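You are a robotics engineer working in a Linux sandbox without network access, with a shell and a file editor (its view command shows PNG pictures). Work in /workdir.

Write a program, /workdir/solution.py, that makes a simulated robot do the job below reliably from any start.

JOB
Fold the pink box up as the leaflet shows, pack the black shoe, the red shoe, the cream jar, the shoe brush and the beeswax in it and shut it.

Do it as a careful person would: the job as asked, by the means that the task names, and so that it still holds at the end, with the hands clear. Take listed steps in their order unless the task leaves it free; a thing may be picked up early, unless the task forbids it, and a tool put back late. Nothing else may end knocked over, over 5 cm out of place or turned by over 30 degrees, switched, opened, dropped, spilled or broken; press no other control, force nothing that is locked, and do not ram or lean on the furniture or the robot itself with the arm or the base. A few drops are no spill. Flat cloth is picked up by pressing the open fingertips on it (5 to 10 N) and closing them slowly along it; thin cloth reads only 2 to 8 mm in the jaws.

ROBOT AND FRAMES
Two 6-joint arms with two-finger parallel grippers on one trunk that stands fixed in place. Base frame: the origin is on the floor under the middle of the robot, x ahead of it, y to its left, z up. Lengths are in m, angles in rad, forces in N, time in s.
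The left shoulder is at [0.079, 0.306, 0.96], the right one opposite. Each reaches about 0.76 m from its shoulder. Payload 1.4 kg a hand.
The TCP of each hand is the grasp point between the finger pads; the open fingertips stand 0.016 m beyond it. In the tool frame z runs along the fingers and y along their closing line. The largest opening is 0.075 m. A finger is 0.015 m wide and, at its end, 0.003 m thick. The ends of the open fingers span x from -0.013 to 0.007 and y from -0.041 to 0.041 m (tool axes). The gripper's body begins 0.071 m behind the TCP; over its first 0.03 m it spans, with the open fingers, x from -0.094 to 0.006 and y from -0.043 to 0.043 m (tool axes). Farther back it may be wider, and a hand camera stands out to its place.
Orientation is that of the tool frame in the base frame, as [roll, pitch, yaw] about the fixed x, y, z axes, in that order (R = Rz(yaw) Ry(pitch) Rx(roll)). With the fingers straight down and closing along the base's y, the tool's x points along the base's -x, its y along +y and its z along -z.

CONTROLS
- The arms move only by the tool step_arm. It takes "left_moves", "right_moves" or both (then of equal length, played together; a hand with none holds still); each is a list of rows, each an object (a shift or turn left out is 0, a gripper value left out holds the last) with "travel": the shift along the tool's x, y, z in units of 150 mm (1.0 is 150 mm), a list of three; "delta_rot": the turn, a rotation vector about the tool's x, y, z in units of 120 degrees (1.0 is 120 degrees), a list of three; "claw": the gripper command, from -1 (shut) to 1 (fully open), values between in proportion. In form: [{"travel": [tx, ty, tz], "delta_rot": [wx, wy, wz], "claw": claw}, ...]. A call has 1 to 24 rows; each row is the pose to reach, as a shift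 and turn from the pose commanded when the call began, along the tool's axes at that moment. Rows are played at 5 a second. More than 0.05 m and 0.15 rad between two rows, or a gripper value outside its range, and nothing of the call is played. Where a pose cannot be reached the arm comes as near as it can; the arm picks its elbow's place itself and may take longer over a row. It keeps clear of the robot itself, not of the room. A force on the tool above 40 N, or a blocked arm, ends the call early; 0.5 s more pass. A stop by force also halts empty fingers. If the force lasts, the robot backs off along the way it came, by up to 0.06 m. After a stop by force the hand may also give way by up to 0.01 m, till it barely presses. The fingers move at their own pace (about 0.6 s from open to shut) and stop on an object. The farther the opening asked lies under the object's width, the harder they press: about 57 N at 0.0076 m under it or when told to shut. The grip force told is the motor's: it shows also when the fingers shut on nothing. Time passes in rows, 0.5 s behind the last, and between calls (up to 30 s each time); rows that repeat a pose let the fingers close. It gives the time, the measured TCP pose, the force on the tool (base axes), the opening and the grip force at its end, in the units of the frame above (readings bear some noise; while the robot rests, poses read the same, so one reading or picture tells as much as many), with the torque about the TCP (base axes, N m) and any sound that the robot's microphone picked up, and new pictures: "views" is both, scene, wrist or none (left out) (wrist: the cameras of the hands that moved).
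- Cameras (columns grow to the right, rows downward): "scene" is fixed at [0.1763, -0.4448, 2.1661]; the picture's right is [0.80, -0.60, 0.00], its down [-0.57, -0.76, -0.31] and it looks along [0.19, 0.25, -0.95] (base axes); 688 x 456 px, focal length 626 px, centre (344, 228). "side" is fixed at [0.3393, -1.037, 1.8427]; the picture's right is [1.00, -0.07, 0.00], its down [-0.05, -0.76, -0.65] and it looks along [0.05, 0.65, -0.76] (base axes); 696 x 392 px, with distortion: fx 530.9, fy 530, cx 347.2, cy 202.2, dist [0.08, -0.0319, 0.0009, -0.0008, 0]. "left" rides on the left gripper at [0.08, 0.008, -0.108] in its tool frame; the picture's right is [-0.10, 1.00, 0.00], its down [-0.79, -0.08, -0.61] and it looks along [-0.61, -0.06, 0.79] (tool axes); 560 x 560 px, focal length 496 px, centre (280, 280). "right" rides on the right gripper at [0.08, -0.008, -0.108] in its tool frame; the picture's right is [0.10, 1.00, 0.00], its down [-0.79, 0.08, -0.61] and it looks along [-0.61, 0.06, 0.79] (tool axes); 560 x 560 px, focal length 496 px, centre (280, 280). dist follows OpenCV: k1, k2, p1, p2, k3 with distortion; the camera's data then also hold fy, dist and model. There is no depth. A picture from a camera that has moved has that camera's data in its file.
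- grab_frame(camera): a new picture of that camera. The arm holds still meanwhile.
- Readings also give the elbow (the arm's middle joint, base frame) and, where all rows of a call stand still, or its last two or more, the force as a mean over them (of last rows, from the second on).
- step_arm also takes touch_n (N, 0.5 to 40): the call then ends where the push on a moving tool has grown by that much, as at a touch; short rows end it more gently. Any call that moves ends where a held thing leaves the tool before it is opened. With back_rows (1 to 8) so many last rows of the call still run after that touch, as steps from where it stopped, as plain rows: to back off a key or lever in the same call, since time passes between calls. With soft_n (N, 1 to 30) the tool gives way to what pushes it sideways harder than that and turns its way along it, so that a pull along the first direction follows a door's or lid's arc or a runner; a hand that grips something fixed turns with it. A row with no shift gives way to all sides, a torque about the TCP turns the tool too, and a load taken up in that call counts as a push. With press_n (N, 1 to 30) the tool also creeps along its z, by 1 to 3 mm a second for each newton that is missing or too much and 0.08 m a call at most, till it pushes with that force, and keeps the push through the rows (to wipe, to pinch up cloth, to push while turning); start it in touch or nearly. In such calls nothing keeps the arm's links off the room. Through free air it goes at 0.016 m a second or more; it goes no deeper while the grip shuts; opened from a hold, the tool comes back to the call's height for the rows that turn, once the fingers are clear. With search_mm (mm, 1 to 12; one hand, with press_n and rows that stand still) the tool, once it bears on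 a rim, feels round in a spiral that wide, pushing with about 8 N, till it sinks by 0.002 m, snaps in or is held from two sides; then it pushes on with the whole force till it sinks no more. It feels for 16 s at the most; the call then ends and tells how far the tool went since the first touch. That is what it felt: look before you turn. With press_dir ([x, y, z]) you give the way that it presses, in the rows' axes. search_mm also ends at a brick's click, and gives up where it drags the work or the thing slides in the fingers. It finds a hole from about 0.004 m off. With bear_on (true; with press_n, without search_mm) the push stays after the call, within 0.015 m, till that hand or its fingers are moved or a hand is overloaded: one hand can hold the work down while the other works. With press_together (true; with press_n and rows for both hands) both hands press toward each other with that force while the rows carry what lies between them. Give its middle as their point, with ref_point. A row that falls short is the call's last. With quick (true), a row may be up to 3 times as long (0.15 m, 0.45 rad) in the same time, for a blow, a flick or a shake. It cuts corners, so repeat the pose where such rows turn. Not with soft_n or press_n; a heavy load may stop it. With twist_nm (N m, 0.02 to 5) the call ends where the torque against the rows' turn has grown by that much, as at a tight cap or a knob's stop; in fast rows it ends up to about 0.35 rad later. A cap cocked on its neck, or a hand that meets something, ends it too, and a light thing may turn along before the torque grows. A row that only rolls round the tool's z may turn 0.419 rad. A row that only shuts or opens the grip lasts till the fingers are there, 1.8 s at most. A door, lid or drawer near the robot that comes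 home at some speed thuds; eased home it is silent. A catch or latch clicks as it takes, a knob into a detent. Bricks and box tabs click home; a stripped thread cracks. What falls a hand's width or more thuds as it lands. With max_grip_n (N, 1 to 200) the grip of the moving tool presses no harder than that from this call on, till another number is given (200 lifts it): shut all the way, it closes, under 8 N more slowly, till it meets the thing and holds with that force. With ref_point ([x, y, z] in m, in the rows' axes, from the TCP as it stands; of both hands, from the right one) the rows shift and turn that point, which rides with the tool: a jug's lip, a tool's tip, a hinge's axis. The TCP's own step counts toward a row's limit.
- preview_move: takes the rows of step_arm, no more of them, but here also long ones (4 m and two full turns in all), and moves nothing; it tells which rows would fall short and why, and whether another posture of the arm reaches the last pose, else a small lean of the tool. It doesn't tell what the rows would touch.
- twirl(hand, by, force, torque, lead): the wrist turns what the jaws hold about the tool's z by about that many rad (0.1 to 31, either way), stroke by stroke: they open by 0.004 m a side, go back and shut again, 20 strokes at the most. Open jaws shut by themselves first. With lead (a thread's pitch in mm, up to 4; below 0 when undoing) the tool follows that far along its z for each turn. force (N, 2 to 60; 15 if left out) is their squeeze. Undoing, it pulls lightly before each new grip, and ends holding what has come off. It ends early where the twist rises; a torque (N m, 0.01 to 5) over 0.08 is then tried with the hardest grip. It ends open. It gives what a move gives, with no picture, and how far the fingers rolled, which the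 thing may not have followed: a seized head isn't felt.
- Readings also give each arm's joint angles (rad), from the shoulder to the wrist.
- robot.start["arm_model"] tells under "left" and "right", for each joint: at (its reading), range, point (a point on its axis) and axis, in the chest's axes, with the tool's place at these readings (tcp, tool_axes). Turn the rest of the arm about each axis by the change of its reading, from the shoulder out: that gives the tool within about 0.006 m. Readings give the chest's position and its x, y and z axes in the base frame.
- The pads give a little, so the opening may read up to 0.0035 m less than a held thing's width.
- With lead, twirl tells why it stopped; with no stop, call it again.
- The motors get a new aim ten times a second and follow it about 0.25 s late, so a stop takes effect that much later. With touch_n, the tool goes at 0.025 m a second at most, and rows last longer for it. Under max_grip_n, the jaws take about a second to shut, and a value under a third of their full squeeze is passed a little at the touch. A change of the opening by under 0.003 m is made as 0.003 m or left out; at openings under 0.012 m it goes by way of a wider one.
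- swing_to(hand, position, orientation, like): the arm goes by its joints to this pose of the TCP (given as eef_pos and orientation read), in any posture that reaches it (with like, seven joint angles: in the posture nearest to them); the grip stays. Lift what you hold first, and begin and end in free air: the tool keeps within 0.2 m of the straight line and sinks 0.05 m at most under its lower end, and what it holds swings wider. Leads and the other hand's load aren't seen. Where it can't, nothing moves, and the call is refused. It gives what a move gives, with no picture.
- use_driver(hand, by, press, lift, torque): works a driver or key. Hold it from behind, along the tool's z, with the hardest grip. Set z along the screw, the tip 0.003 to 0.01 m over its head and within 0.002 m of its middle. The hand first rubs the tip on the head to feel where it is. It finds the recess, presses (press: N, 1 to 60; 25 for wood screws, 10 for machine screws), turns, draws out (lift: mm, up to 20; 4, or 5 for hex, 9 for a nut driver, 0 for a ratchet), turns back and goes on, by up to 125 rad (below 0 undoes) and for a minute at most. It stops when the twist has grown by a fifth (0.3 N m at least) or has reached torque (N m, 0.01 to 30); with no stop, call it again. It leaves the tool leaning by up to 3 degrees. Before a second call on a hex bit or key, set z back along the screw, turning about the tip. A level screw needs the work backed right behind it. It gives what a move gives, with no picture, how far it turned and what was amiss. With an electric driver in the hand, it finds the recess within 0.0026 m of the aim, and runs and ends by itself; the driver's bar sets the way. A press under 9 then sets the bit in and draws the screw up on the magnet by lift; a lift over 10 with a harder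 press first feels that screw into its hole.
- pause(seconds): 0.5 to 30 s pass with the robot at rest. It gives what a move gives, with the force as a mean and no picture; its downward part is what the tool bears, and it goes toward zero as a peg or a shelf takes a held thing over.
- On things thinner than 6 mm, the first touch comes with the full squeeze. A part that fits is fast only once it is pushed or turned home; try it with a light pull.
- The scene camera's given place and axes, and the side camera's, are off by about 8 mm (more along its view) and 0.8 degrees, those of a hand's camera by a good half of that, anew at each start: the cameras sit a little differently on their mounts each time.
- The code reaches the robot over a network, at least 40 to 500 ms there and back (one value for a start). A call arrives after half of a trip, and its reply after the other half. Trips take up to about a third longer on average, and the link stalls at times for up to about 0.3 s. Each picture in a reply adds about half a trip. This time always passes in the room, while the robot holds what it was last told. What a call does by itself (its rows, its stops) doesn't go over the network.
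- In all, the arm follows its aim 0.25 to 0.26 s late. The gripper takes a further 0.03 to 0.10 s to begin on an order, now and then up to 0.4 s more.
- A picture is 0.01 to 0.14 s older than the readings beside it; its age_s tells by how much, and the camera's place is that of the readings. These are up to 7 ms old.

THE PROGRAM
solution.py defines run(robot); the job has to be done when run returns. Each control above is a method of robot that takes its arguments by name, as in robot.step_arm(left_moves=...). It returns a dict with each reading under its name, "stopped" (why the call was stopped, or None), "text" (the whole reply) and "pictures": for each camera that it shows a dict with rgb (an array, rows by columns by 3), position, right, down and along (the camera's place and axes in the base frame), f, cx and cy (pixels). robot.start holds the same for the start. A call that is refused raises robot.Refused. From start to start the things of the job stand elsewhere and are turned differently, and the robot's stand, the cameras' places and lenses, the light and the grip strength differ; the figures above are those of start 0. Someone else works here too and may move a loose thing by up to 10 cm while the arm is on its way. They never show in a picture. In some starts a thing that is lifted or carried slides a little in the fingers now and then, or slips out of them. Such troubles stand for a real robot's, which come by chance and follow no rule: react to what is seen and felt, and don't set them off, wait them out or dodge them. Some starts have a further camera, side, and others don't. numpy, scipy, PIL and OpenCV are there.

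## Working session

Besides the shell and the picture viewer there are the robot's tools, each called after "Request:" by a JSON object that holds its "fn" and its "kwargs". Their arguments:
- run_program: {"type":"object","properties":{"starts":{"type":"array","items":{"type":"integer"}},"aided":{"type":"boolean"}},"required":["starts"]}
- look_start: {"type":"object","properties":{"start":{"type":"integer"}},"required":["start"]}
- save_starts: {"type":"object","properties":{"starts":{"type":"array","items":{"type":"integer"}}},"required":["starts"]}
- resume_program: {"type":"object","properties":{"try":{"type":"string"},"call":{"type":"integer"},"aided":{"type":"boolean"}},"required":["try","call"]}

Start 0 reads:
time: 0.0
left_eef_pos: [0.2991, 0.3985, 0.9488]
left_orientation: [3.133, -0.003, -3.14]
left_ft_force: [0.0, -0.3, 0.0]
left_wrist_torque: [0.0, 0.02, 0.02]
left_finger_gap: 0.075
left_grasp_force: 0.1
left_joint angles: [-0.33, 0.113, 0.0, 1.829, 1.199, 1.581, -0.328]
left_elbow: [0.1068, 0.316, 1.2219]
right_eef_pos: [0.2526, -0.5907, 0.9519]
right_orientation: [-3.133, 0.0, 3.14]
right_ft_force: [0.3, 0.5, 0.7]
right_wrist_torque: [-0.01, 0.0, 0.03]
right_finger_gap: 0.075
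right_grasp_force: 0.1
right_joint angles: [-0.885, 0.394, 0.0, 1.464, 1.278, 1.578, -0.883]
right_elbow: [0.1371, -0.3941, 1.2039]
chest position: [0.0002, 0.0002, 0.96]
chest axes: [[1.0, 0.0, 0.0], [0.0, 1.0, 0.0], [0.0, 0.0, 1.0]]
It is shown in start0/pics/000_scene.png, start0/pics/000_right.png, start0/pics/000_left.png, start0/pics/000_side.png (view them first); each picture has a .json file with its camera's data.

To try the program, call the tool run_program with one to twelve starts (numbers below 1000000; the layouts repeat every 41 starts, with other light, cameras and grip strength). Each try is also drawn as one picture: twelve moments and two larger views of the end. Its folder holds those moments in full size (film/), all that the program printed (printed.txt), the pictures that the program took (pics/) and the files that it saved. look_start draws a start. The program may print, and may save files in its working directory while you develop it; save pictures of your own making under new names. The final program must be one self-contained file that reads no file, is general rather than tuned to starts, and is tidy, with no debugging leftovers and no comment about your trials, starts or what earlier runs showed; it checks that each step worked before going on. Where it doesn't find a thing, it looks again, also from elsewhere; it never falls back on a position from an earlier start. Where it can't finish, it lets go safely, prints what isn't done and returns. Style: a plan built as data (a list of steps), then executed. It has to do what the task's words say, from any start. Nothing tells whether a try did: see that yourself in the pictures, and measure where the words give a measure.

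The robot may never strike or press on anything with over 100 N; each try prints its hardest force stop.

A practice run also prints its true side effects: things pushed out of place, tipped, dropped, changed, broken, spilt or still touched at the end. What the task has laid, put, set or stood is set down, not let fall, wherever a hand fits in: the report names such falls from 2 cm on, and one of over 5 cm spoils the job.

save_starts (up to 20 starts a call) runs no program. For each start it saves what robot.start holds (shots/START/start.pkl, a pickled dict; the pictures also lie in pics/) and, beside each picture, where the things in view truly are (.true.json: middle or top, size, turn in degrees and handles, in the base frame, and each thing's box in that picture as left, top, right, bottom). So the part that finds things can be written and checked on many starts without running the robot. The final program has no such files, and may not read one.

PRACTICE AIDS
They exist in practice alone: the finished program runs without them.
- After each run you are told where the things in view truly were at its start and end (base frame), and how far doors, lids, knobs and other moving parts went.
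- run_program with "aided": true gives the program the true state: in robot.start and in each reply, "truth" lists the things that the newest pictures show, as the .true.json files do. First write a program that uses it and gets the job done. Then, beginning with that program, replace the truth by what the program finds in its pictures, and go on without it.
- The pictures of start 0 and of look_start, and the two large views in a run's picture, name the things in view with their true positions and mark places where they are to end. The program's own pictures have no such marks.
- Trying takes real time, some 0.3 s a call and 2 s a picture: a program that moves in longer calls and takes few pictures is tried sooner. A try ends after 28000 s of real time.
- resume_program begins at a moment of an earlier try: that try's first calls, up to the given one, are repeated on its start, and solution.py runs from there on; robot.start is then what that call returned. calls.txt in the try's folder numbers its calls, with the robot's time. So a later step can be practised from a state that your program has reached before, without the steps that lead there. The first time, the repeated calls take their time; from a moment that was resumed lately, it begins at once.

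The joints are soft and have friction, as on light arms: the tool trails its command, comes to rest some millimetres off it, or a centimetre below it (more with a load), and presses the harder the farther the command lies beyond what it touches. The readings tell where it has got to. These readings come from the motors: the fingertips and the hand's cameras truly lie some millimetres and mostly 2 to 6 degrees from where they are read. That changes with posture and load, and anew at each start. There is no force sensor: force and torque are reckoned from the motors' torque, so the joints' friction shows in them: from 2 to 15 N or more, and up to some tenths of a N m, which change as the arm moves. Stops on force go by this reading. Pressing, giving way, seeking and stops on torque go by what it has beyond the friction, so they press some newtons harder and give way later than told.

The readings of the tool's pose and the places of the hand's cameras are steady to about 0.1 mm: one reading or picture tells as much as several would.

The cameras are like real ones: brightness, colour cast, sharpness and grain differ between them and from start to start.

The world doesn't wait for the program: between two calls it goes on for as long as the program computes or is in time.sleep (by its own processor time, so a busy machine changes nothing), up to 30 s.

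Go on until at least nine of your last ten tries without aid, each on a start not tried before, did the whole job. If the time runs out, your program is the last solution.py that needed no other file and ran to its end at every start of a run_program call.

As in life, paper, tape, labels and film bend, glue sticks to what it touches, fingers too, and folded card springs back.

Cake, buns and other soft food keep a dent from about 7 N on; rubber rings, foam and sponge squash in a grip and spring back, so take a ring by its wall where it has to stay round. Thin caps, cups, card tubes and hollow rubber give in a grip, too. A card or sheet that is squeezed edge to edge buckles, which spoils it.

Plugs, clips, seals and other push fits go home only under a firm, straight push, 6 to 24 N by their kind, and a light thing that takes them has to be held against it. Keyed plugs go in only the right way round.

```bash
cd /workdir; ls -laR . | head -50; cat start0/pics/*.json; nproc; free -g; python3 -c "import cv2, scipy, numpy; print(cv2.__version__, scipy.__version__, numpy.__version__)"; pip list 2>/dev/null
```

```text
.:
total 16
drwxr-xr-x  4 agent agent 4096 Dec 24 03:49 .
drwxr-xr-x 22 root  root  4096 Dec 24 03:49 ..
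drwxr-xr-x  2 agent agent 4096 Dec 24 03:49 pics
drwxr-xr-x  3 agent agent 4096 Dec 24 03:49 start0

./pics:
total 8
drwxr-xr-x 2 agent agent 4096 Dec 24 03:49 .
drwxr-xr-x 4 agent agent 4096 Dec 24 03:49 ..

./start0:
total 12
drwxr-xr-x 3 agent agent 4096 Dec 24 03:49 .
drwxr-xr-x 4 agent agent 4096 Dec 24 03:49 ..
drwxr-xr-x 2 agent agent 4096 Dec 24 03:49 pics

./start0/pics:
total 1416
drwxr-xr-x 2 agent agent   4096 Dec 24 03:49 .
drwxr-xr-x 3 agent agent   4096 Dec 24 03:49 ..
-rw-r--r-- 1 agent agent    199 Jan  1  1970 000_left.json
-rw-r--r-- 1 agent agent 321910 Jan  1  1970 000_left.png
-rw-r--r-- 1 agent agent    199 Jan  1  1970 000_right.json
-rw-r--r-- 1 agent agent 365405 Jan  1  1970 000_right.png
-rw-r--r-- 1 agent agent    198 Jan  1  1970 000_scene.json
-rw-r--r-- 1 agent agent 403058 Jan  1  1970 000_scene.png
-rw-r--r-- 1 agent agent    275 Jan  1  1970 000_side.json
-rw-r--r-- 1 agent agent 326494 Jan  1  1970 000_side.png
{"position": [0.2198, 0.4049, 1.0584], "right": [0.0954, 0.9954, 0.0071], "down": [0.7901, -0.0801, 0.6076], "along": [0.6055, -0.0523, -0.7942], "f": 495.9, "cx": 280.0, "cy": 280.0, "age_s": 0.092}{"position": [0.1726, -0.5979, 1.0594], "right": [-0.0951, 0.9954, -0.0105], "down": [0.788, 0.0818, 0.6102], "along": [0.6083, 0.0498, -0.7921], "f": 495.9, "cx": 280.0, "cy": 280.0, "age_s": 0.102}{"position": [0.1763, -0.4448, 2.1661], "right": [0.8003, -0.5996, 0.0], "down": [-0.5699, -0.7606, -0.3111], "along": [0.1865, 0.249, -0.9504], "f": 626.4, "cx": 344.0, "cy": 228.0, "age_s": 0.097}{"position": [0.3393, -1.037, 1.8427], "right": [0.9975, -0.0711, 0.0], "down": [-0.0539, -0.7562, -0.6521], "along": [0.0464, 0.6504, -0.7581], "f": 530.9, "cx": 347.2, "cy": 202.2, "fy": 530.0, "dist": [0.08, -0.0319, 0.0009, -0.0008, 0], "model":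 "radial", "age_s": 0.089}2
               total        used        free      shared  buff/cache   available
Mem:               3           0           3           0           0           3
Swap:              0           0           0
4.12.0 1.16.1 2.3.5
```

View /workdir/start0/pics/000_scene.png

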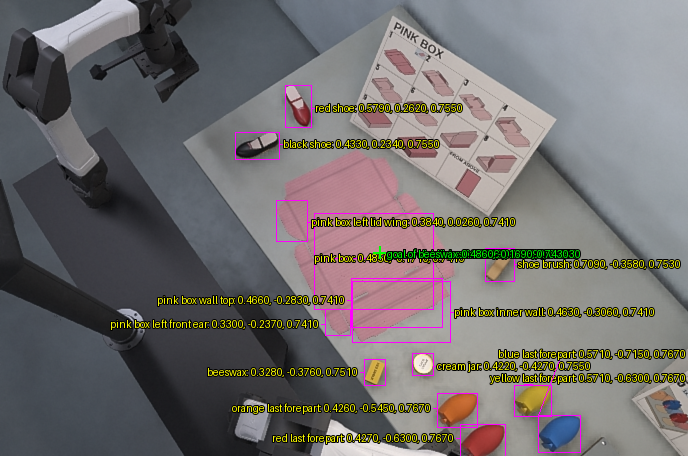

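View /workdir/start0/pics/000_side.png

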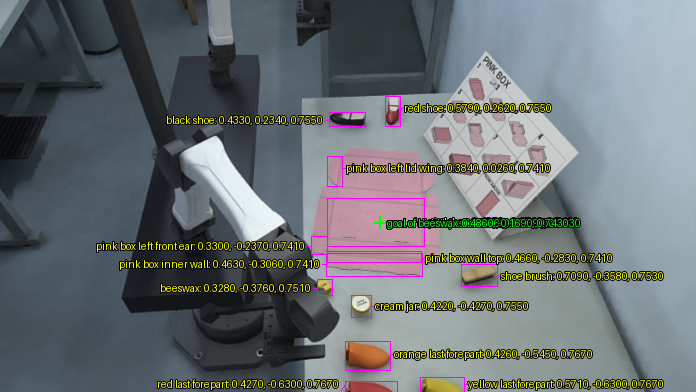

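View /workdir/start0/pics/000_left.png

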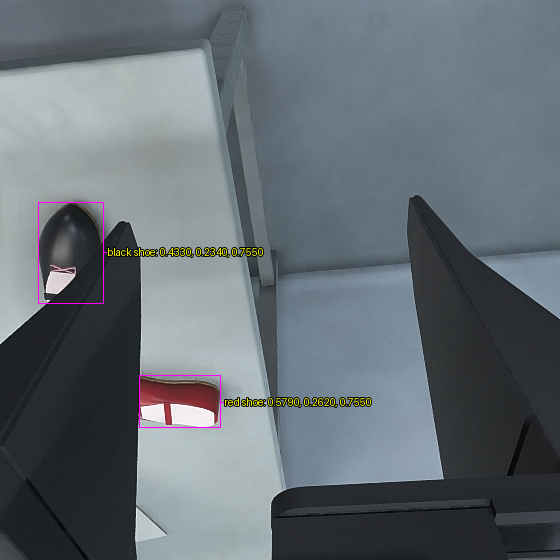

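View /workdir/start0/pics/000_right.png

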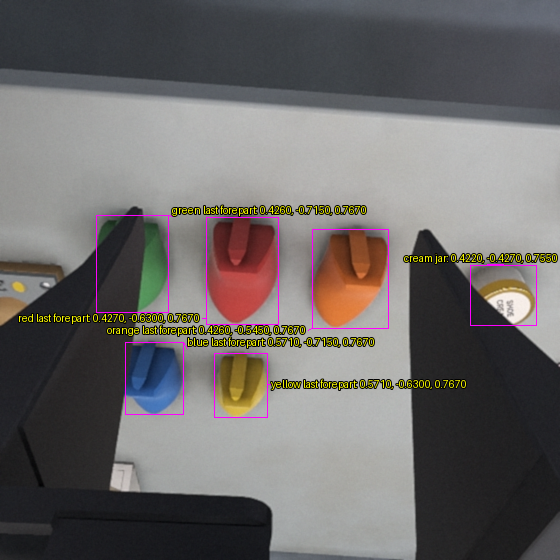

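Request:
{"fn": "save_starts", "kwargs": {"starts": [0,1,2,3,4,5,6,7,8,9,10,11,12,13,14,15,16,17,18,19]}}

```text
shots/0: start.pkl, pics/000_scene.true.json, pics/000_right.true.json, pics/000_left.true.json, pics/000_side.true.json
shots/1: start.pkl, pics/000_scene.true.json, pics/000_right.true.json, pics/000_left.true.json, pics/000_side.true.json
shots/2: start.pkl, pics/000_scene.true.json, pics/000_right.true.json, pics/000_left.true.json, pics/000_side.true.json
shots/3: start.pkl, pics/000_scene.true.json, pics/000_right.true.json, pics/000_left.true.json, pics/000_side.true.json
shots/4: start.pkl, pics/000_scene.true.json, pics/000_right.true.json, pics/000_left.true.json, pics/000_side.true.json
shots/5: start.pkl, pics/000_scene.true.json, pics/000_right.true.json, pics/000_left.true.json, pics/000_side.true.json
shots/6: start.pkl, pics/000_scene.true.json, pics/000_right.true.json, pics/000_left.true.json, pics/000_side.true.json
shots/7: start.pkl, pics/000_scene.true.json, pics/000_right.true.json, pics/000_left.true.json, pics/000_side.true.json
shots/8: start.pkl, pics/000_scene.true.json, pics/000_right.true.json, pics/000_left.true.json, pics/000_side.true.json
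shots/9: start.pkl, pics/000_scene.true.json, pics/000_right.true.json, pics/000_left.true.json, pics/000_side.true.json
shots/10: start.pkl, pics/000_scene.true.json, pics/000_right.true.json, pics/000_left.true.json, pics/000_side.true.json
shots/11: start.pkl, pics/000_scene.true.json, pics/000_right.true.json, pics/000_left.true.json, pics/000_side.true.json
shots/12: start.pkl, pics/000_scene.true.json, pics/000_right.true.json, pics/000_left.true.json, pics/000_side.true.json
shots/13: start.pkl, pics/000_scene.true.json, pics/000_right.true.json, pics/000_left.true.json, pics/000_side.true.json
shots/14: start.pkl, pics/000_scene.true.json, pics/000_right.true.json, pics/000_left.true.json, pics/000_side.true.json
shots/15: start.pkl, pics/000_scene.true.json, pics/000_right.true.json, pics/000_left.true.json, pics/000_side.true.json
shots/16: start.pkl, pics/000_scene.true.json, pics/000_right.true.json, pics/000_left.true.json, pics/000_side.true.json
shots/17: start.pkl, pics/000_scene.true.json, pics/000_right.true.json, pics/000_left.true.json, pics/000_side.true.json
shots/18: start.pkl, pics/000_scene.true.json, pics/000_right.true.json, pics/000_left.true.json, pics/000_side.true.json
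shots/19: start.pkl, pics/000_scene.true.json, pics/000_right.true.json, pics/000_left.true.json, pics/000_side.true.json
```

Request:
{"fn": "look_start", "kwargs": {"start": 1}}

```text
time: 0.0
left_eef_pos: [0.2737, -0.0042, 0.9519]
left_orientation: [-3.14, 0.005, 3.14]
left_ft_force: [0.7, -0.1, -0.3]
left_wrist_torque: [0.01, -0.03, -0.01]
left_finger_gap: 0.075
left_grasp_force: 0.1
left_joint angles: [0.869, 0.496, 0.0, 1.314, 1.326, 1.574, 0.867]
left_elbow: [0.154, 0.189, 1.192]
right_eef_pos: [0.1597, -0.5401, 0.9919]
right_orientation: [-3.126, 0.0, -3.141]
right_ft_force: [-0.9, 0.3, -0.3]
right_wrist_torque: [-0.01, 0.01, 0.02]
right_finger_gap: 0.075
right_grasp_force: 0.2
right_joint angles: [-1.028, 0.017, 0.0, 1.761, 1.351, 1.58, -1.026]
right_elbow: [0.073, -0.3209, 1.2242]
chest position: [-0.0, 0.0002, 0.9601]
chest axes: [[1.0, 0.0004, 0.0], [-0.0004, 1.0, 0.0], [0.0, 0.0, 1.0]]
pictures: runs/002_start1/pics/000_scene.png, runs/002_start1/pics/000_right.png, runs/002_start1/pics/000_left.png, runs/002_start1/pics/000_side.png
```

```bash
cd /workdir; python3 -c "
import json
d=json.load(open('shots/0/pics/000_scene.true.json'))
print(type(d))
for t in (d if isinstance(d,list) else d.items()): print(t)
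import pickle
s=pickle.load(open('shots/0/start.pkl','rb'))
for k,v in s.items():
    if k=='pictures':
        for c,p in v.items(): print(c,{a:(b if a!='rgb' else b.shape) for a,b in p.items()})
    else: print(k,v)
"; ls shots/*/pics | grep -c side.png
```

```text
<class 'dict'>
('time_s', 0.0)
('things', [{'name': 'pink box', 'centre': [0.485, -0.171, 0.741], 'size': [0.243, 0.138, 0.003], 'yaw': -10.0, 'tilt': 0, 'foot_top_z': [0.74, 0.743], 'box': [314, 213, 433, 309]}, {'name': 'black shoe', 'centre': [0.433, 0.234, 0.755], 'size': [0.045, 0.112, 0.03], 'yaw': 76.0, 'tilt': 0, 'foot_top_z': [0.74, 0.77], 'box': [235, 132, 279, 159]}, {'name': 'pink box inside', 'top': [0.486, -0.169, 0.743], 'size': [0.216, 0.101], 'yaw': -10.0}, {'name': 'red shoe', 'centre': [0.579, 0.262, 0.755], 'size': [0.045, 0.112, 0.03], 'yaw': 170.0, 'tilt': 0, 'foot_top_z': [0.74, 0.77], 'box': [285, 85, 311, 127]}, {'name': 'cream jar', 'centre': [0.422, -0.427, 0.755], 'size': [0.044, 0.044, 0.03], 'yaw': 22.0, 'tilt': 0, 'foot_top_z': [0.74, 0.77], 'box': [412, 353, 433, 375]}, {'name': 'shoe brush', 'centre': [0.709, -0.358, 0.753], 'size': [0.026, 0.085, 0.026], 'yaw': -76.0, 'tilt': 0, 'foot_top_z': [0.74, 0.766], 'box': [485, 248, 514, 281]}, {'name': 'beeswax', 'centre': [0.328, -0.376, 0.751], 'size': [0.05, 0.03, 0.022], 'yaw': -150.0, 'tilt': 0, 'foot_top_z': [0.74, 0.762], 'box': [364, 359, 385, 385]}, {'name': 'red last forepart', 'centre': [0.427, -0.63, 0.767], 'size': [0.058, 0.105, 0.055], 'yaw': -90.0, 'tilt': 0, 'foot_top_z': [0.74, 0.795], 'box': [460, 424, 505, 456]}, {'name': 'orange last forepart', 'centre': [0.426, -0.545, 0.767], 'size': [0.055, 0.097, 0.055], 'yaw': -90.0, 'tilt': 0, 'foot_top_z': [0.74, 0.795], 'box': [437, 393, 477, 427]}, {'name': 'green last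 forepart', 'centre': [0.426, -0.715, 0.767], 'size': [0.053, 0.093, 0.055], 'yaw': -90.0, 'tilt': 0, 'foot_top_z': [0.74, 0.795]}, {'name': 'yellow last forepart', 'centre': [0.571, -0.63, 0.767], 'size': [0.052, 0.089, 0.055], 'yaw': -90.0, 'tilt': 0, 'foot_top_z': [0.74, 0.795], 'box': [514, 385, 551, 416]}, {'name': 'blue last forepart', 'centre': [0.571, -0.715, 0.767], 'size': [0.056, 0.101, 0.055], 'yaw': -90.0, 'tilt': 0, 'foot_top_z': [0.74, 0.795], 'box': [538, 415, 580, 452]}, {'name': 'pink box inner wall', 'centre': [0.463, -0.306, 0.741], 'handles': [[0.461, -0.318, 0.741]], 'moves': 'turns', 'axis': [-0.99, 0.17, 0.0], 'pivot': [0.466, -0.286, 0.741], 'now': 0.0, 'shut_open': [90.0, 0.0], 'box': [352, 281, 450, 342]}, {'name': 'pink box left front ear', 'centre': [0.33, -0.237, 0.741], 'handles': [[0.335, -0.258, 0.741]], 'moves': 'turns', 'axis': [-0.99, 0.17, 0.0], 'pivot': [0.334, -0.212, 0.741], 'now': 0.0, 'shut_open': [90.0, 0.0], 'box': [325, 309, 350, 335]}, {'name': 'pink box left lid wing', 'centre': [0.384, 0.026, 0.741], 'handles': [[0.376, 0.036, 0.741]], 'moves': 'turns', 'axis': [0.17, 0.99, 0.0], 'pivot': [0.399, 0.021, 0.741], 'now': 0.0, 'shut_open': [90.0, 0.0], 'box': [276, 200, 307, 241]}, {'name': 'pink box wall top', 'centre': [0.466, -0.283, 0.741], 'moves': 'turns', 'axis': [-0.99, 0.17, 0.0], 'pivot': [0.467, -0.279, 0.741], 'now': -0.0, 'shut_open': [90.0, 0.0], 'box': [351, 278, 442, 327]}])
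stopped None
text time: 0.0
left_eef_pos: [0.2991, 0.3985, 0.9488]
left_orientation: [3.133, -0.003, -3.14]
left_ft_force: [0.0, -0.3, 0.0]
left_wrist_torque: [0.0, 0.02, 0.02]
left_finger_gap: 0.075
left_grasp_force: 0.1
left_joint angles: [-0.33, 0.113, 0.0, 1.829, 1.199, 1.581, -0.328]
left_elbow: [0.1068, 0.316, 1.2219]
right_eef_pos: [0.2526, -0.5907, 0.9519]
right_orientation: [-3.133, 0.0, 3.14]
right_ft_force: [0.3, 0.5, 0.7]
right_wrist_torque: [-0.01, 0.0, 0.03]
right_finger_gap: 0.075
right_grasp_force: 0.1
right_joint angles: [-0.885, 0.394, 0.0, 1.464, 1.278, 1.578, -0.883]
right_elbow: [0.1371, -0.3941, 1.2039]
chest position: [0.0002, 0.0002, 0.96]
chest axes: [[1.0, 0.0, 0.0], [0.0, 1.0, 0.0], [0.0, 0.0, 1.0]]
time 0.0
left_eef_pos [0.2991, 0.3985, 0.9488]
left_orientation [3.133, -0.003, -3.14]
left_ft_force [0.0, -0.3, 0.0]
left_wrist_torque [0.0, 0.02, 0.02]
left_finger_gap 0.075
left_grasp_force 0.1
left_joint angles [-0.33, 0.113, 0.0, 1.829, 1.199, 1.581, -0.328]
left_elbow [0.1068, 0.316, 1.2219]
right_eef_pos [0.2526, -0.5907, 0.9519]
right_orientation [-3.133, 0.0, 3.14]
right_ft_force [0.3, 0.5, 0.7]
right_wrist_torque [-0.01, 0.0, 0.03]
right_finger_gap 0.075
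right_grasp_force 0.1
right_joint angles [-0.885, 0.394, 0.0, 1.464, 1.278, 1.578, -0.883]
right_elbow [0.1371, -0.3941, 1.2039]
chest position [0.0002, 0.0002, 0.96]
chest axes [[1.0, 0.0, 0.0], [0.0, 1.0, 0.0], [0.0, 0.0, 1.0]]
scene {'position': array([ 0.1763, -0.4448,  2.1661]), 'right': array([ 0.8003, -0.5996,  0.    ]), 'down': array([-0.5699, -0.7606, -0.3111]), 'along': array([ 0.1865,  0.249 , -0.9504]), 'f': 626.4, 'cx': 344.0, 'cy': 228.0, 'age_s': 0.097, 'rgb': (456, 688, 3)}
right {'position': array([ 0.1726, -0.5979,  1.0594]), 'right': array([-0.0951,  0.9954, -0.0105]), 'down': array([0.788 , 0.0818, 0.6102]), 'along': array([ 0.6083,  0.0498, -0.7921]), 'f': 495.9, 'cx': 280.0, 'cy': 280.0, 'age_s': 0.102, 'rgb': (560, 560, 3)}
left {'position': array([0.2198, 0.4049, 1.0584]), 'right': array([0.0954, 0.9954, 0.0071]), 'down': array([ 0.7901, -0.0801,  0.6076]), 'along': array([ 0.6055, -0.0523, -0.7942]), 'f': 495.9, 'cx': 280.0, 'cy': 280.0, 'age_s': 0.092, 'rgb': (560, 560, 3)}
side {'position': array([ 0.3393, -1.037 ,  1.8427]), 'right': array([ 0.9975, -0.0711,  0.    ]), 'down': array([-0.0539, -0.7562, -0.6521]), 'along': array([ 0.0464,  0.6504, -0.7581]), 'f': 530.9, 'cx': 347.2, 'cy': 202.2, 'fy': 530.0, 'dist': array([ 0.08  , -0.0319,  0.0009, -0.0008,  0.    ]), 'model': 'radial', 'age_s': 0.089, 'rgb': (392, 696, 3)}
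arm_model {'left': {'at': [-0.32969, 0.11432, 0.0, 1.82893, 1.19956, 1.5804, -0.32742], 'range': [[-2.58309, 3.01942], [-1.53589, 2.05949], [0.0, 0.0], [0.03491, 3.05433], [-1.53589, 1.53589], [0.03491, 3.10669], [-2.05949, 2.05949]], 'point': [[0.06, 0.3, -0.0409], [0.0789, 0.3065, 0.0], [0.0789, 0.3065, 0.0], [0.1074, 0.3162, 0.2623], [0.344, 0.3971, 0.229], [0.3813, 0.4099, 0.155], [0.3437, 0.3974, 0.1197]], 'axis': [[0.0, 0.0, -1.0], [-0.3237, 0.9462, 0.0], [0.0, 0.0, 0.0], [-0.3237, 0.9462, 0.0], [-0.3237, 0.9462, 0.0], [0.9462, 0.3237, -0.0013], [0.0043, -0.0087, 1.0]], 'slides': [False, False, False, False, False, False, False], 'tcp': [0.2992, 0.3985, -0.0111], 'tool_axes': [[-1.0, -0.0022, 0.0043], [-0.0022, 1.0, 0.0087], [-0.0043, 0.0087, -1.0]]}, 'right': {'at': [-0.88506, 0.39375, 0.0, 1.46363, 1.27741, 1.57725, -0.88296], 'range': [[-2.58309, 3.01942], [-1.53589, 2.05949], [0.0, 0.0], [0.03491, 3.05433], [-1.53589, 1.53589], [0.03491, 3.10669], [-2.05949, 2.05949]], 'point': [[0.06, -0.3, -0.0409], [0.0727, -0.3155, 0.0], [0.0727, -0.3155, 0.0], [0.1368, -0.3939, 0.2438], [0.2964, -0.5889, 0.2321], [0.3217, -0.6199, 0.1584], [0.2966, -0.5896, 0.1228]], 'axis': [[0.0, 0.0, 1.0], [0.774, 0.6332, 0.0], [0.0, 0.0, 0.0], [0.774, 0.6332, 0.0], [0.774, 0.6332, 0.0], [-0.6332, 0.774, -0.0068], [-0.0007, -0.0093, -1.0]], 'slides': [False, False, False, False, False, False, False], 'tcp': [0.2525, -0.5907, -0.0082], 'tool_axes': [[-1.0, 0.0022, 0.0007], [0.0022, 1.0, -0.0093], [-0.0007, -0.0093, -1.0]]}}
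20
```

```bash
cd /workdir; mkdir -p v; python3 -c "
import cv2, numpy as np
im=cv2.imread('shots/0/pics/000_scene.png')
cv2.imwrite('v/a.png',cv2.resize(im[0:360,230:590],None,fx=3.5,fy=3.5,interpolation=cv2.INTER_CUBIC))
ims=[cv2.imread(f'shots/{i}/pics/000_scene.png') for i in range(20)]
print([i.shape for i in ims])
ims=[cv2.resize(i,(600,400)) for i in ims]
cv2.imwrite('v/m1.png',np.vstack([np.hstack(ims[i*3:i*3+3]) for i in range(3)]))
cv2.imwrite('v/m2.png',np.vstack([np.hstack(ims[9+i*3:9+i*3+3]) for i in range(3)]))
"
```

```text
[(456, 688, 3), (456, 688, 3), (456, 688, 3), (456, 688, 3), (456, 688, 3), (456, 688, 3), (456, 688, 3), (456, 688, 3), (456, 688, 3), (456, 688, 3), (456, 688, 3), (456, 688, 3), (456, 688, 3), (456, 688, 3), (456, 688, 3), (456, 688, 3), (456, 688, 3), (456, 688, 3), (456, 688, 3), (456, 688, 3)]
```

View /workdir/v/a.png

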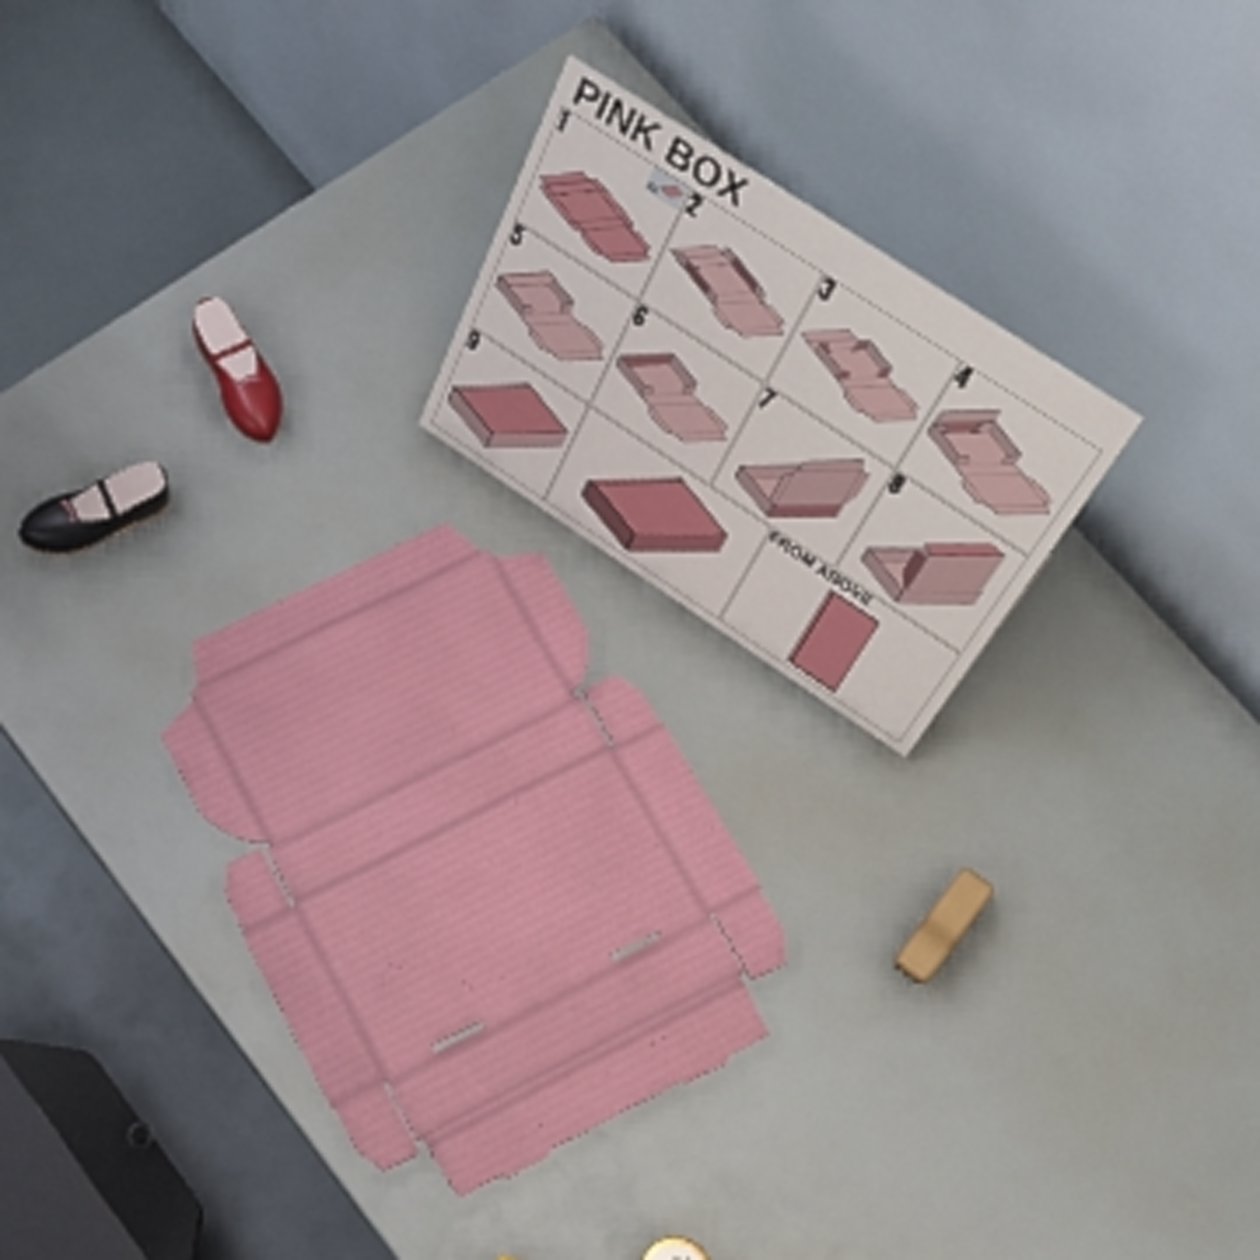

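View /workdir/v/m1.png

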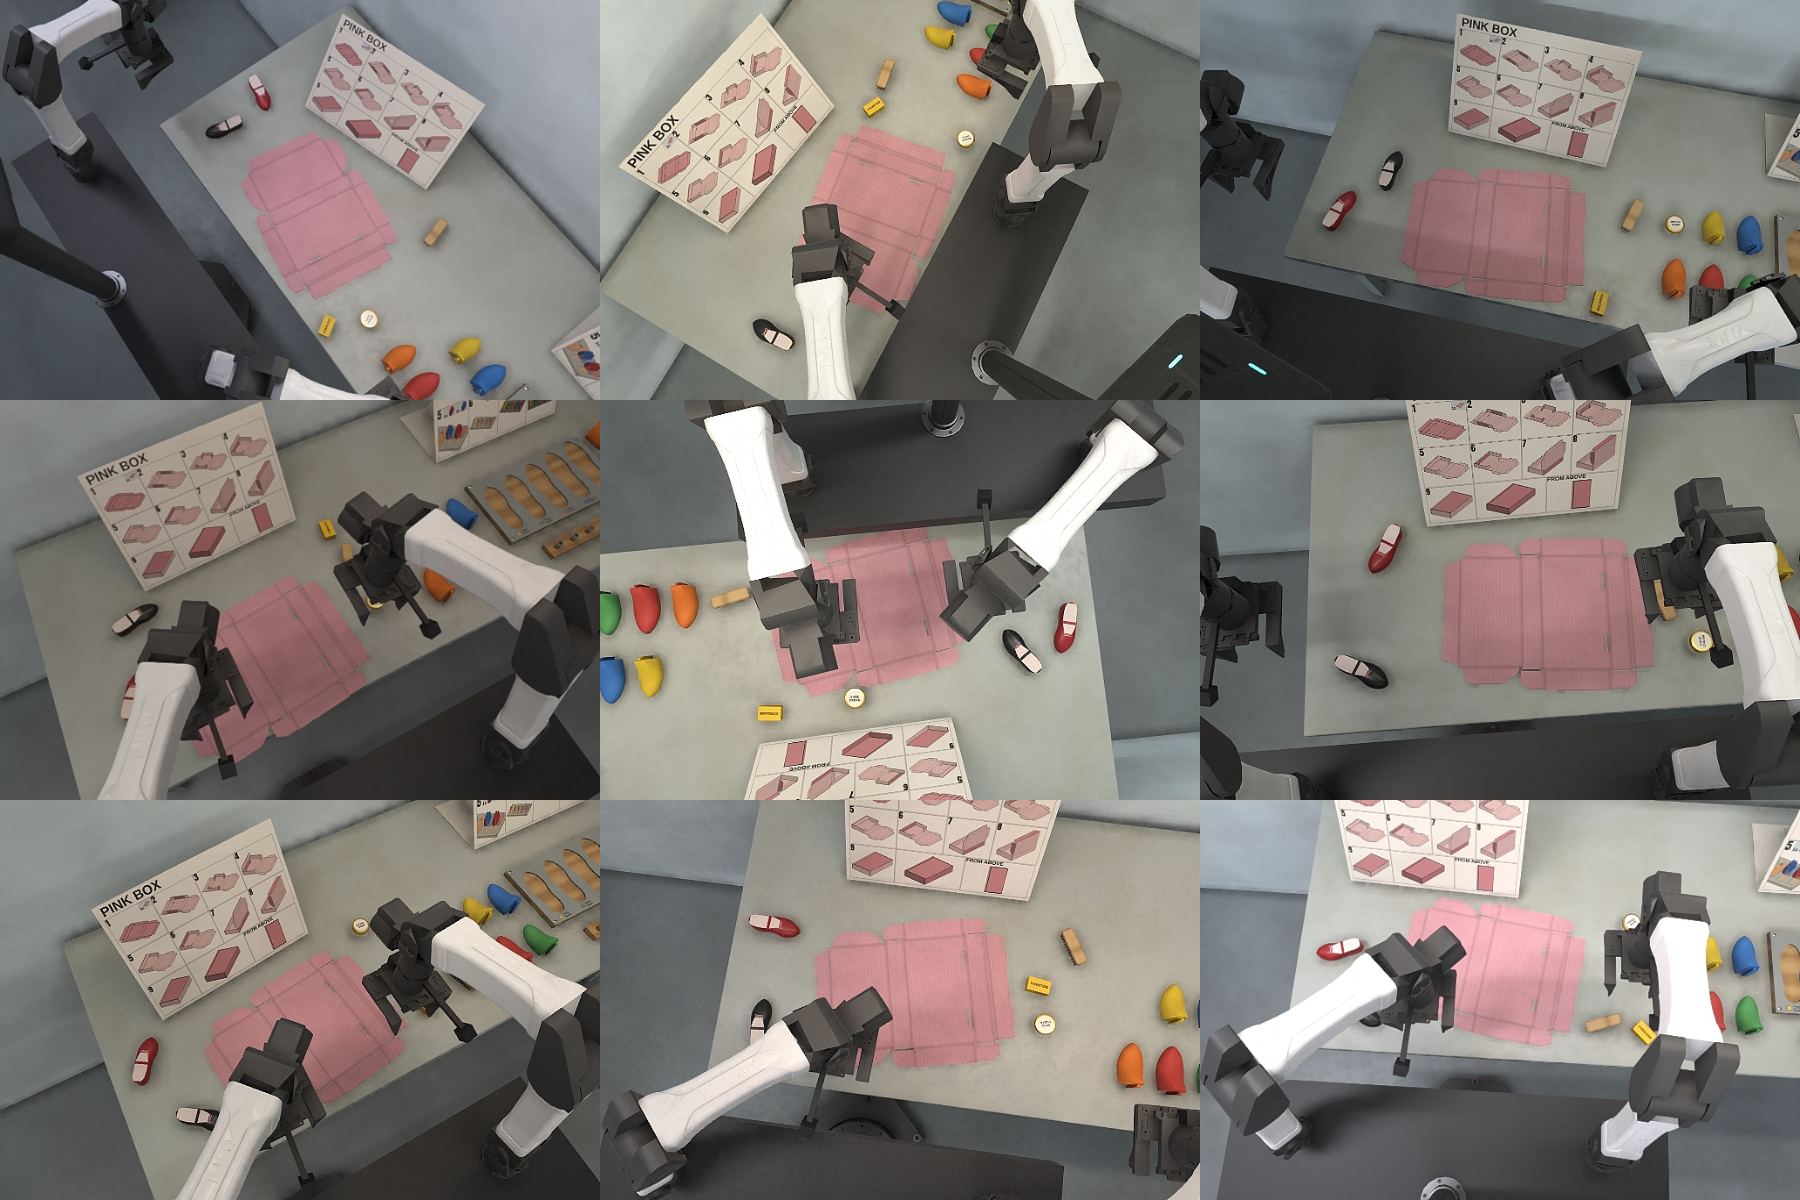

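View /workdir/v/m2.png

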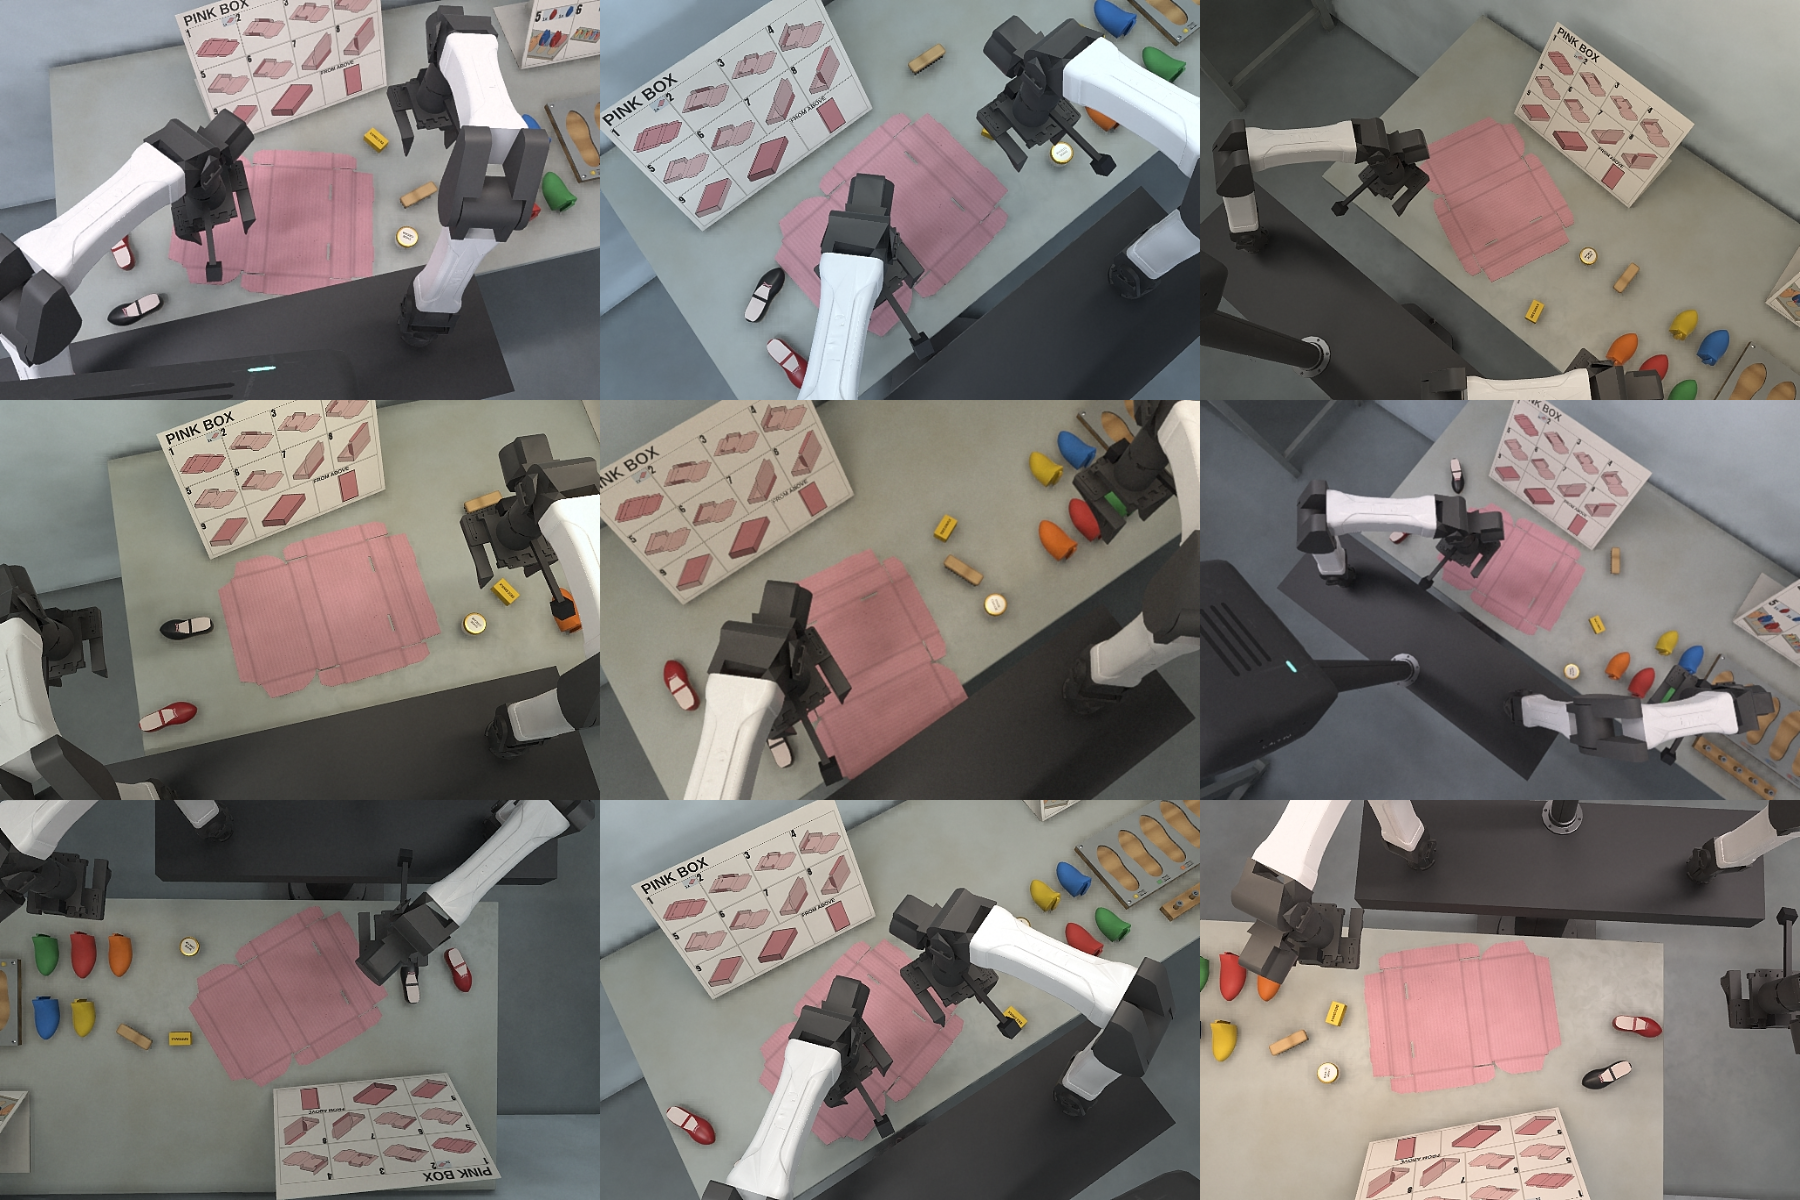

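Request:
{"fn": "save_starts", "kwargs": {"starts": [20,21,22,23,24,25,26,27,28,29,30,31,32,33,34,35,36,37,38,39]}}

```text
shots/20: start.pkl, pics/000_scene.true.json, pics/000_right.true.json, pics/000_left.true.json, pics/000_side.true.json
shots/21: start.pkl, pics/000_scene.true.json, pics/000_right.true.json, pics/000_left.true.json, pics/000_side.true.json
shots/22: start.pkl, pics/000_scene.true.json, pics/000_right.true.json, pics/000_left.true.json, pics/000_side.true.json
shots/23: start.pkl, pics/000_scene.true.json, pics/000_right.true.json, pics/000_left.true.json, pics/000_side.true.json
shots/24: start.pkl, pics/000_scene.true.json, pics/000_right.true.json, pics/000_left.true.json, pics/000_side.true.json
shots/25: start.pkl, pics/000_scene.true.json, pics/000_right.true.json, pics/000_left.true.json, pics/000_side.true.json
shots/26: start.pkl, pics/000_scene.true.json, pics/000_right.true.json, pics/000_left.true.json, pics/000_side.true.json
shots/27: start.pkl, pics/000_scene.true.json, pics/000_right.true.json, pics/000_left.true.json, pics/000_side.true.json
shots/28: start.pkl, pics/000_scene.true.json, pics/000_right.true.json, pics/000_left.true.json, pics/000_side.true.json
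shots/29: start.pkl, pics/000_scene.true.json, pics/000_right.true.json, pics/000_left.true.json, pics/000_side.true.json
shots/30: start.pkl, pics/000_scene.true.json, pics/000_right.true.json, pics/000_left.true.json, pics/000_side.true.json
shots/31: start.pkl, pics/000_scene.true.json, pics/000_right.true.json, pics/000_left.true.json, pics/000_side.true.json
shots/32: start.pkl, pics/000_scene.true.json, pics/000_right.true.json, pics/000_left.true.json, pics/000_side.true.json
shots/33: start.pkl, pics/000_scene.true.json, pics/000_right.true.json, pics/000_left.true.json, pics/000_side.true.json
shots/34: start.pkl, pics/000_scene.true.json, pics/000_right.true.json, pics/000_left.true.json, pics/000_side.true.json
shots/35: start.pkl, pics/000_scene.true.json, pics/000_right.true.json, pics/000_left.true.json, pics/000_side.true.json
shots/36: start.pkl, pics/000_scene.true.json, pics/000_right.true.json, pics/000_left.true.json, pics/000_side.true.json
shots/37: start.pkl, pics/000_scene.true.json, pics/000_right.true.json, pics/000_left.true.json, pics/000_side.true.json
shots/38: start.pkl, pics/000_scene.true.json, pics/000_right.true.json, pics/000_left.true.json, pics/000_side.true.json
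shots/39: start.pkl, pics/000_scene.true.json, pics/000_right.true.json, pics/000_left.true.json, pics/000_side.true.json
```

Request:
{"fn": "save_starts", "kwargs": {"starts": [40,41,42,43,44,45,46,47,48,49,50,51,52,53,54,55,56,57,58,59]}}

```text
shots/40: start.pkl, pics/000_scene.true.json, pics/000_right.true.json, pics/000_left.true.json, pics/000_side.true.json
shots/41: start.pkl, pics/000_scene.true.json, pics/000_right.true.json, pics/000_left.true.json, pics/000_side.true.json
shots/42: start.pkl, pics/000_scene.true.json, pics/000_right.true.json, pics/000_left.true.json, pics/000_side.true.json
shots/43: start.pkl, pics/000_scene.true.json, pics/000_right.true.json, pics/000_left.true.json, pics/000_side.true.json
shots/44: start.pkl, pics/000_scene.true.json, pics/000_right.true.json, pics/000_left.true.json, pics/000_side.true.json
shots/45: start.pkl, pics/000_scene.true.json, pics/000_right.true.json, pics/000_left.true.json, pics/000_side.true.json
shots/46: start.pkl, pics/000_scene.true.json, pics/000_right.true.json, pics/000_left.true.json, pics/000_side.true.json
shots/47: start.pkl, pics/000_scene.true.json, pics/000_right.true.json, pics/000_left.true.json, pics/000_side.true.json
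shots/48: start.pkl, pics/000_scene.true.json, pics/000_right.true.json, pics/000_left.true.json, pics/000_side.true.json
shots/49: start.pkl, pics/000_scene.true.json, pics/000_right.true.json, pics/000_left.true.json, pics/000_side.true.json
shots/50: start.pkl, pics/000_scene.true.json, pics/000_right.true.json, pics/000_left.true.json, pics/000_side.true.json
shots/51: start.pkl, pics/000_scene.true.json, pics/000_right.true.json, pics/000_left.true.json, pics/000_side.true.json
shots/52: start.pkl, pics/000_scene.true.json, pics/000_right.true.json, pics/000_left.true.json, pics/000_side.true.json
shots/53: start.pkl, pics/000_scene.true.json, pics/000_right.true.json, pics/000_left.true.json, pics/000_side.true.json
shots/54: start.pkl, pics/000_scene.true.json, pics/000_right.true.json, pics/000_left.true.json, pics/000_side.true.json
shots/55: start.pkl, pics/000_scene.true.json, pics/000_right.true.json, pics/000_left.true.json, pics/000_side.true.json
shots/56: start.pkl, pics/000_scene.true.json, pics/000_right.true.json, pics/000_left.true.json, pics/000_side.true.json
shots/57: start.pkl, pics/000_scene.true.json, pics/000_right.true.json, pics/000_left.true.json, pics/000_side.true.json
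shots/58: start.pkl, pics/000_scene.true.json, pics/000_right.true.json, pics/000_left.true.json, pics/000_side.true.json
shots/59: start.pkl, pics/000_scene.true.json, pics/000_right.true.json, pics/000_left.true.json, pics/000_side.true.json
```

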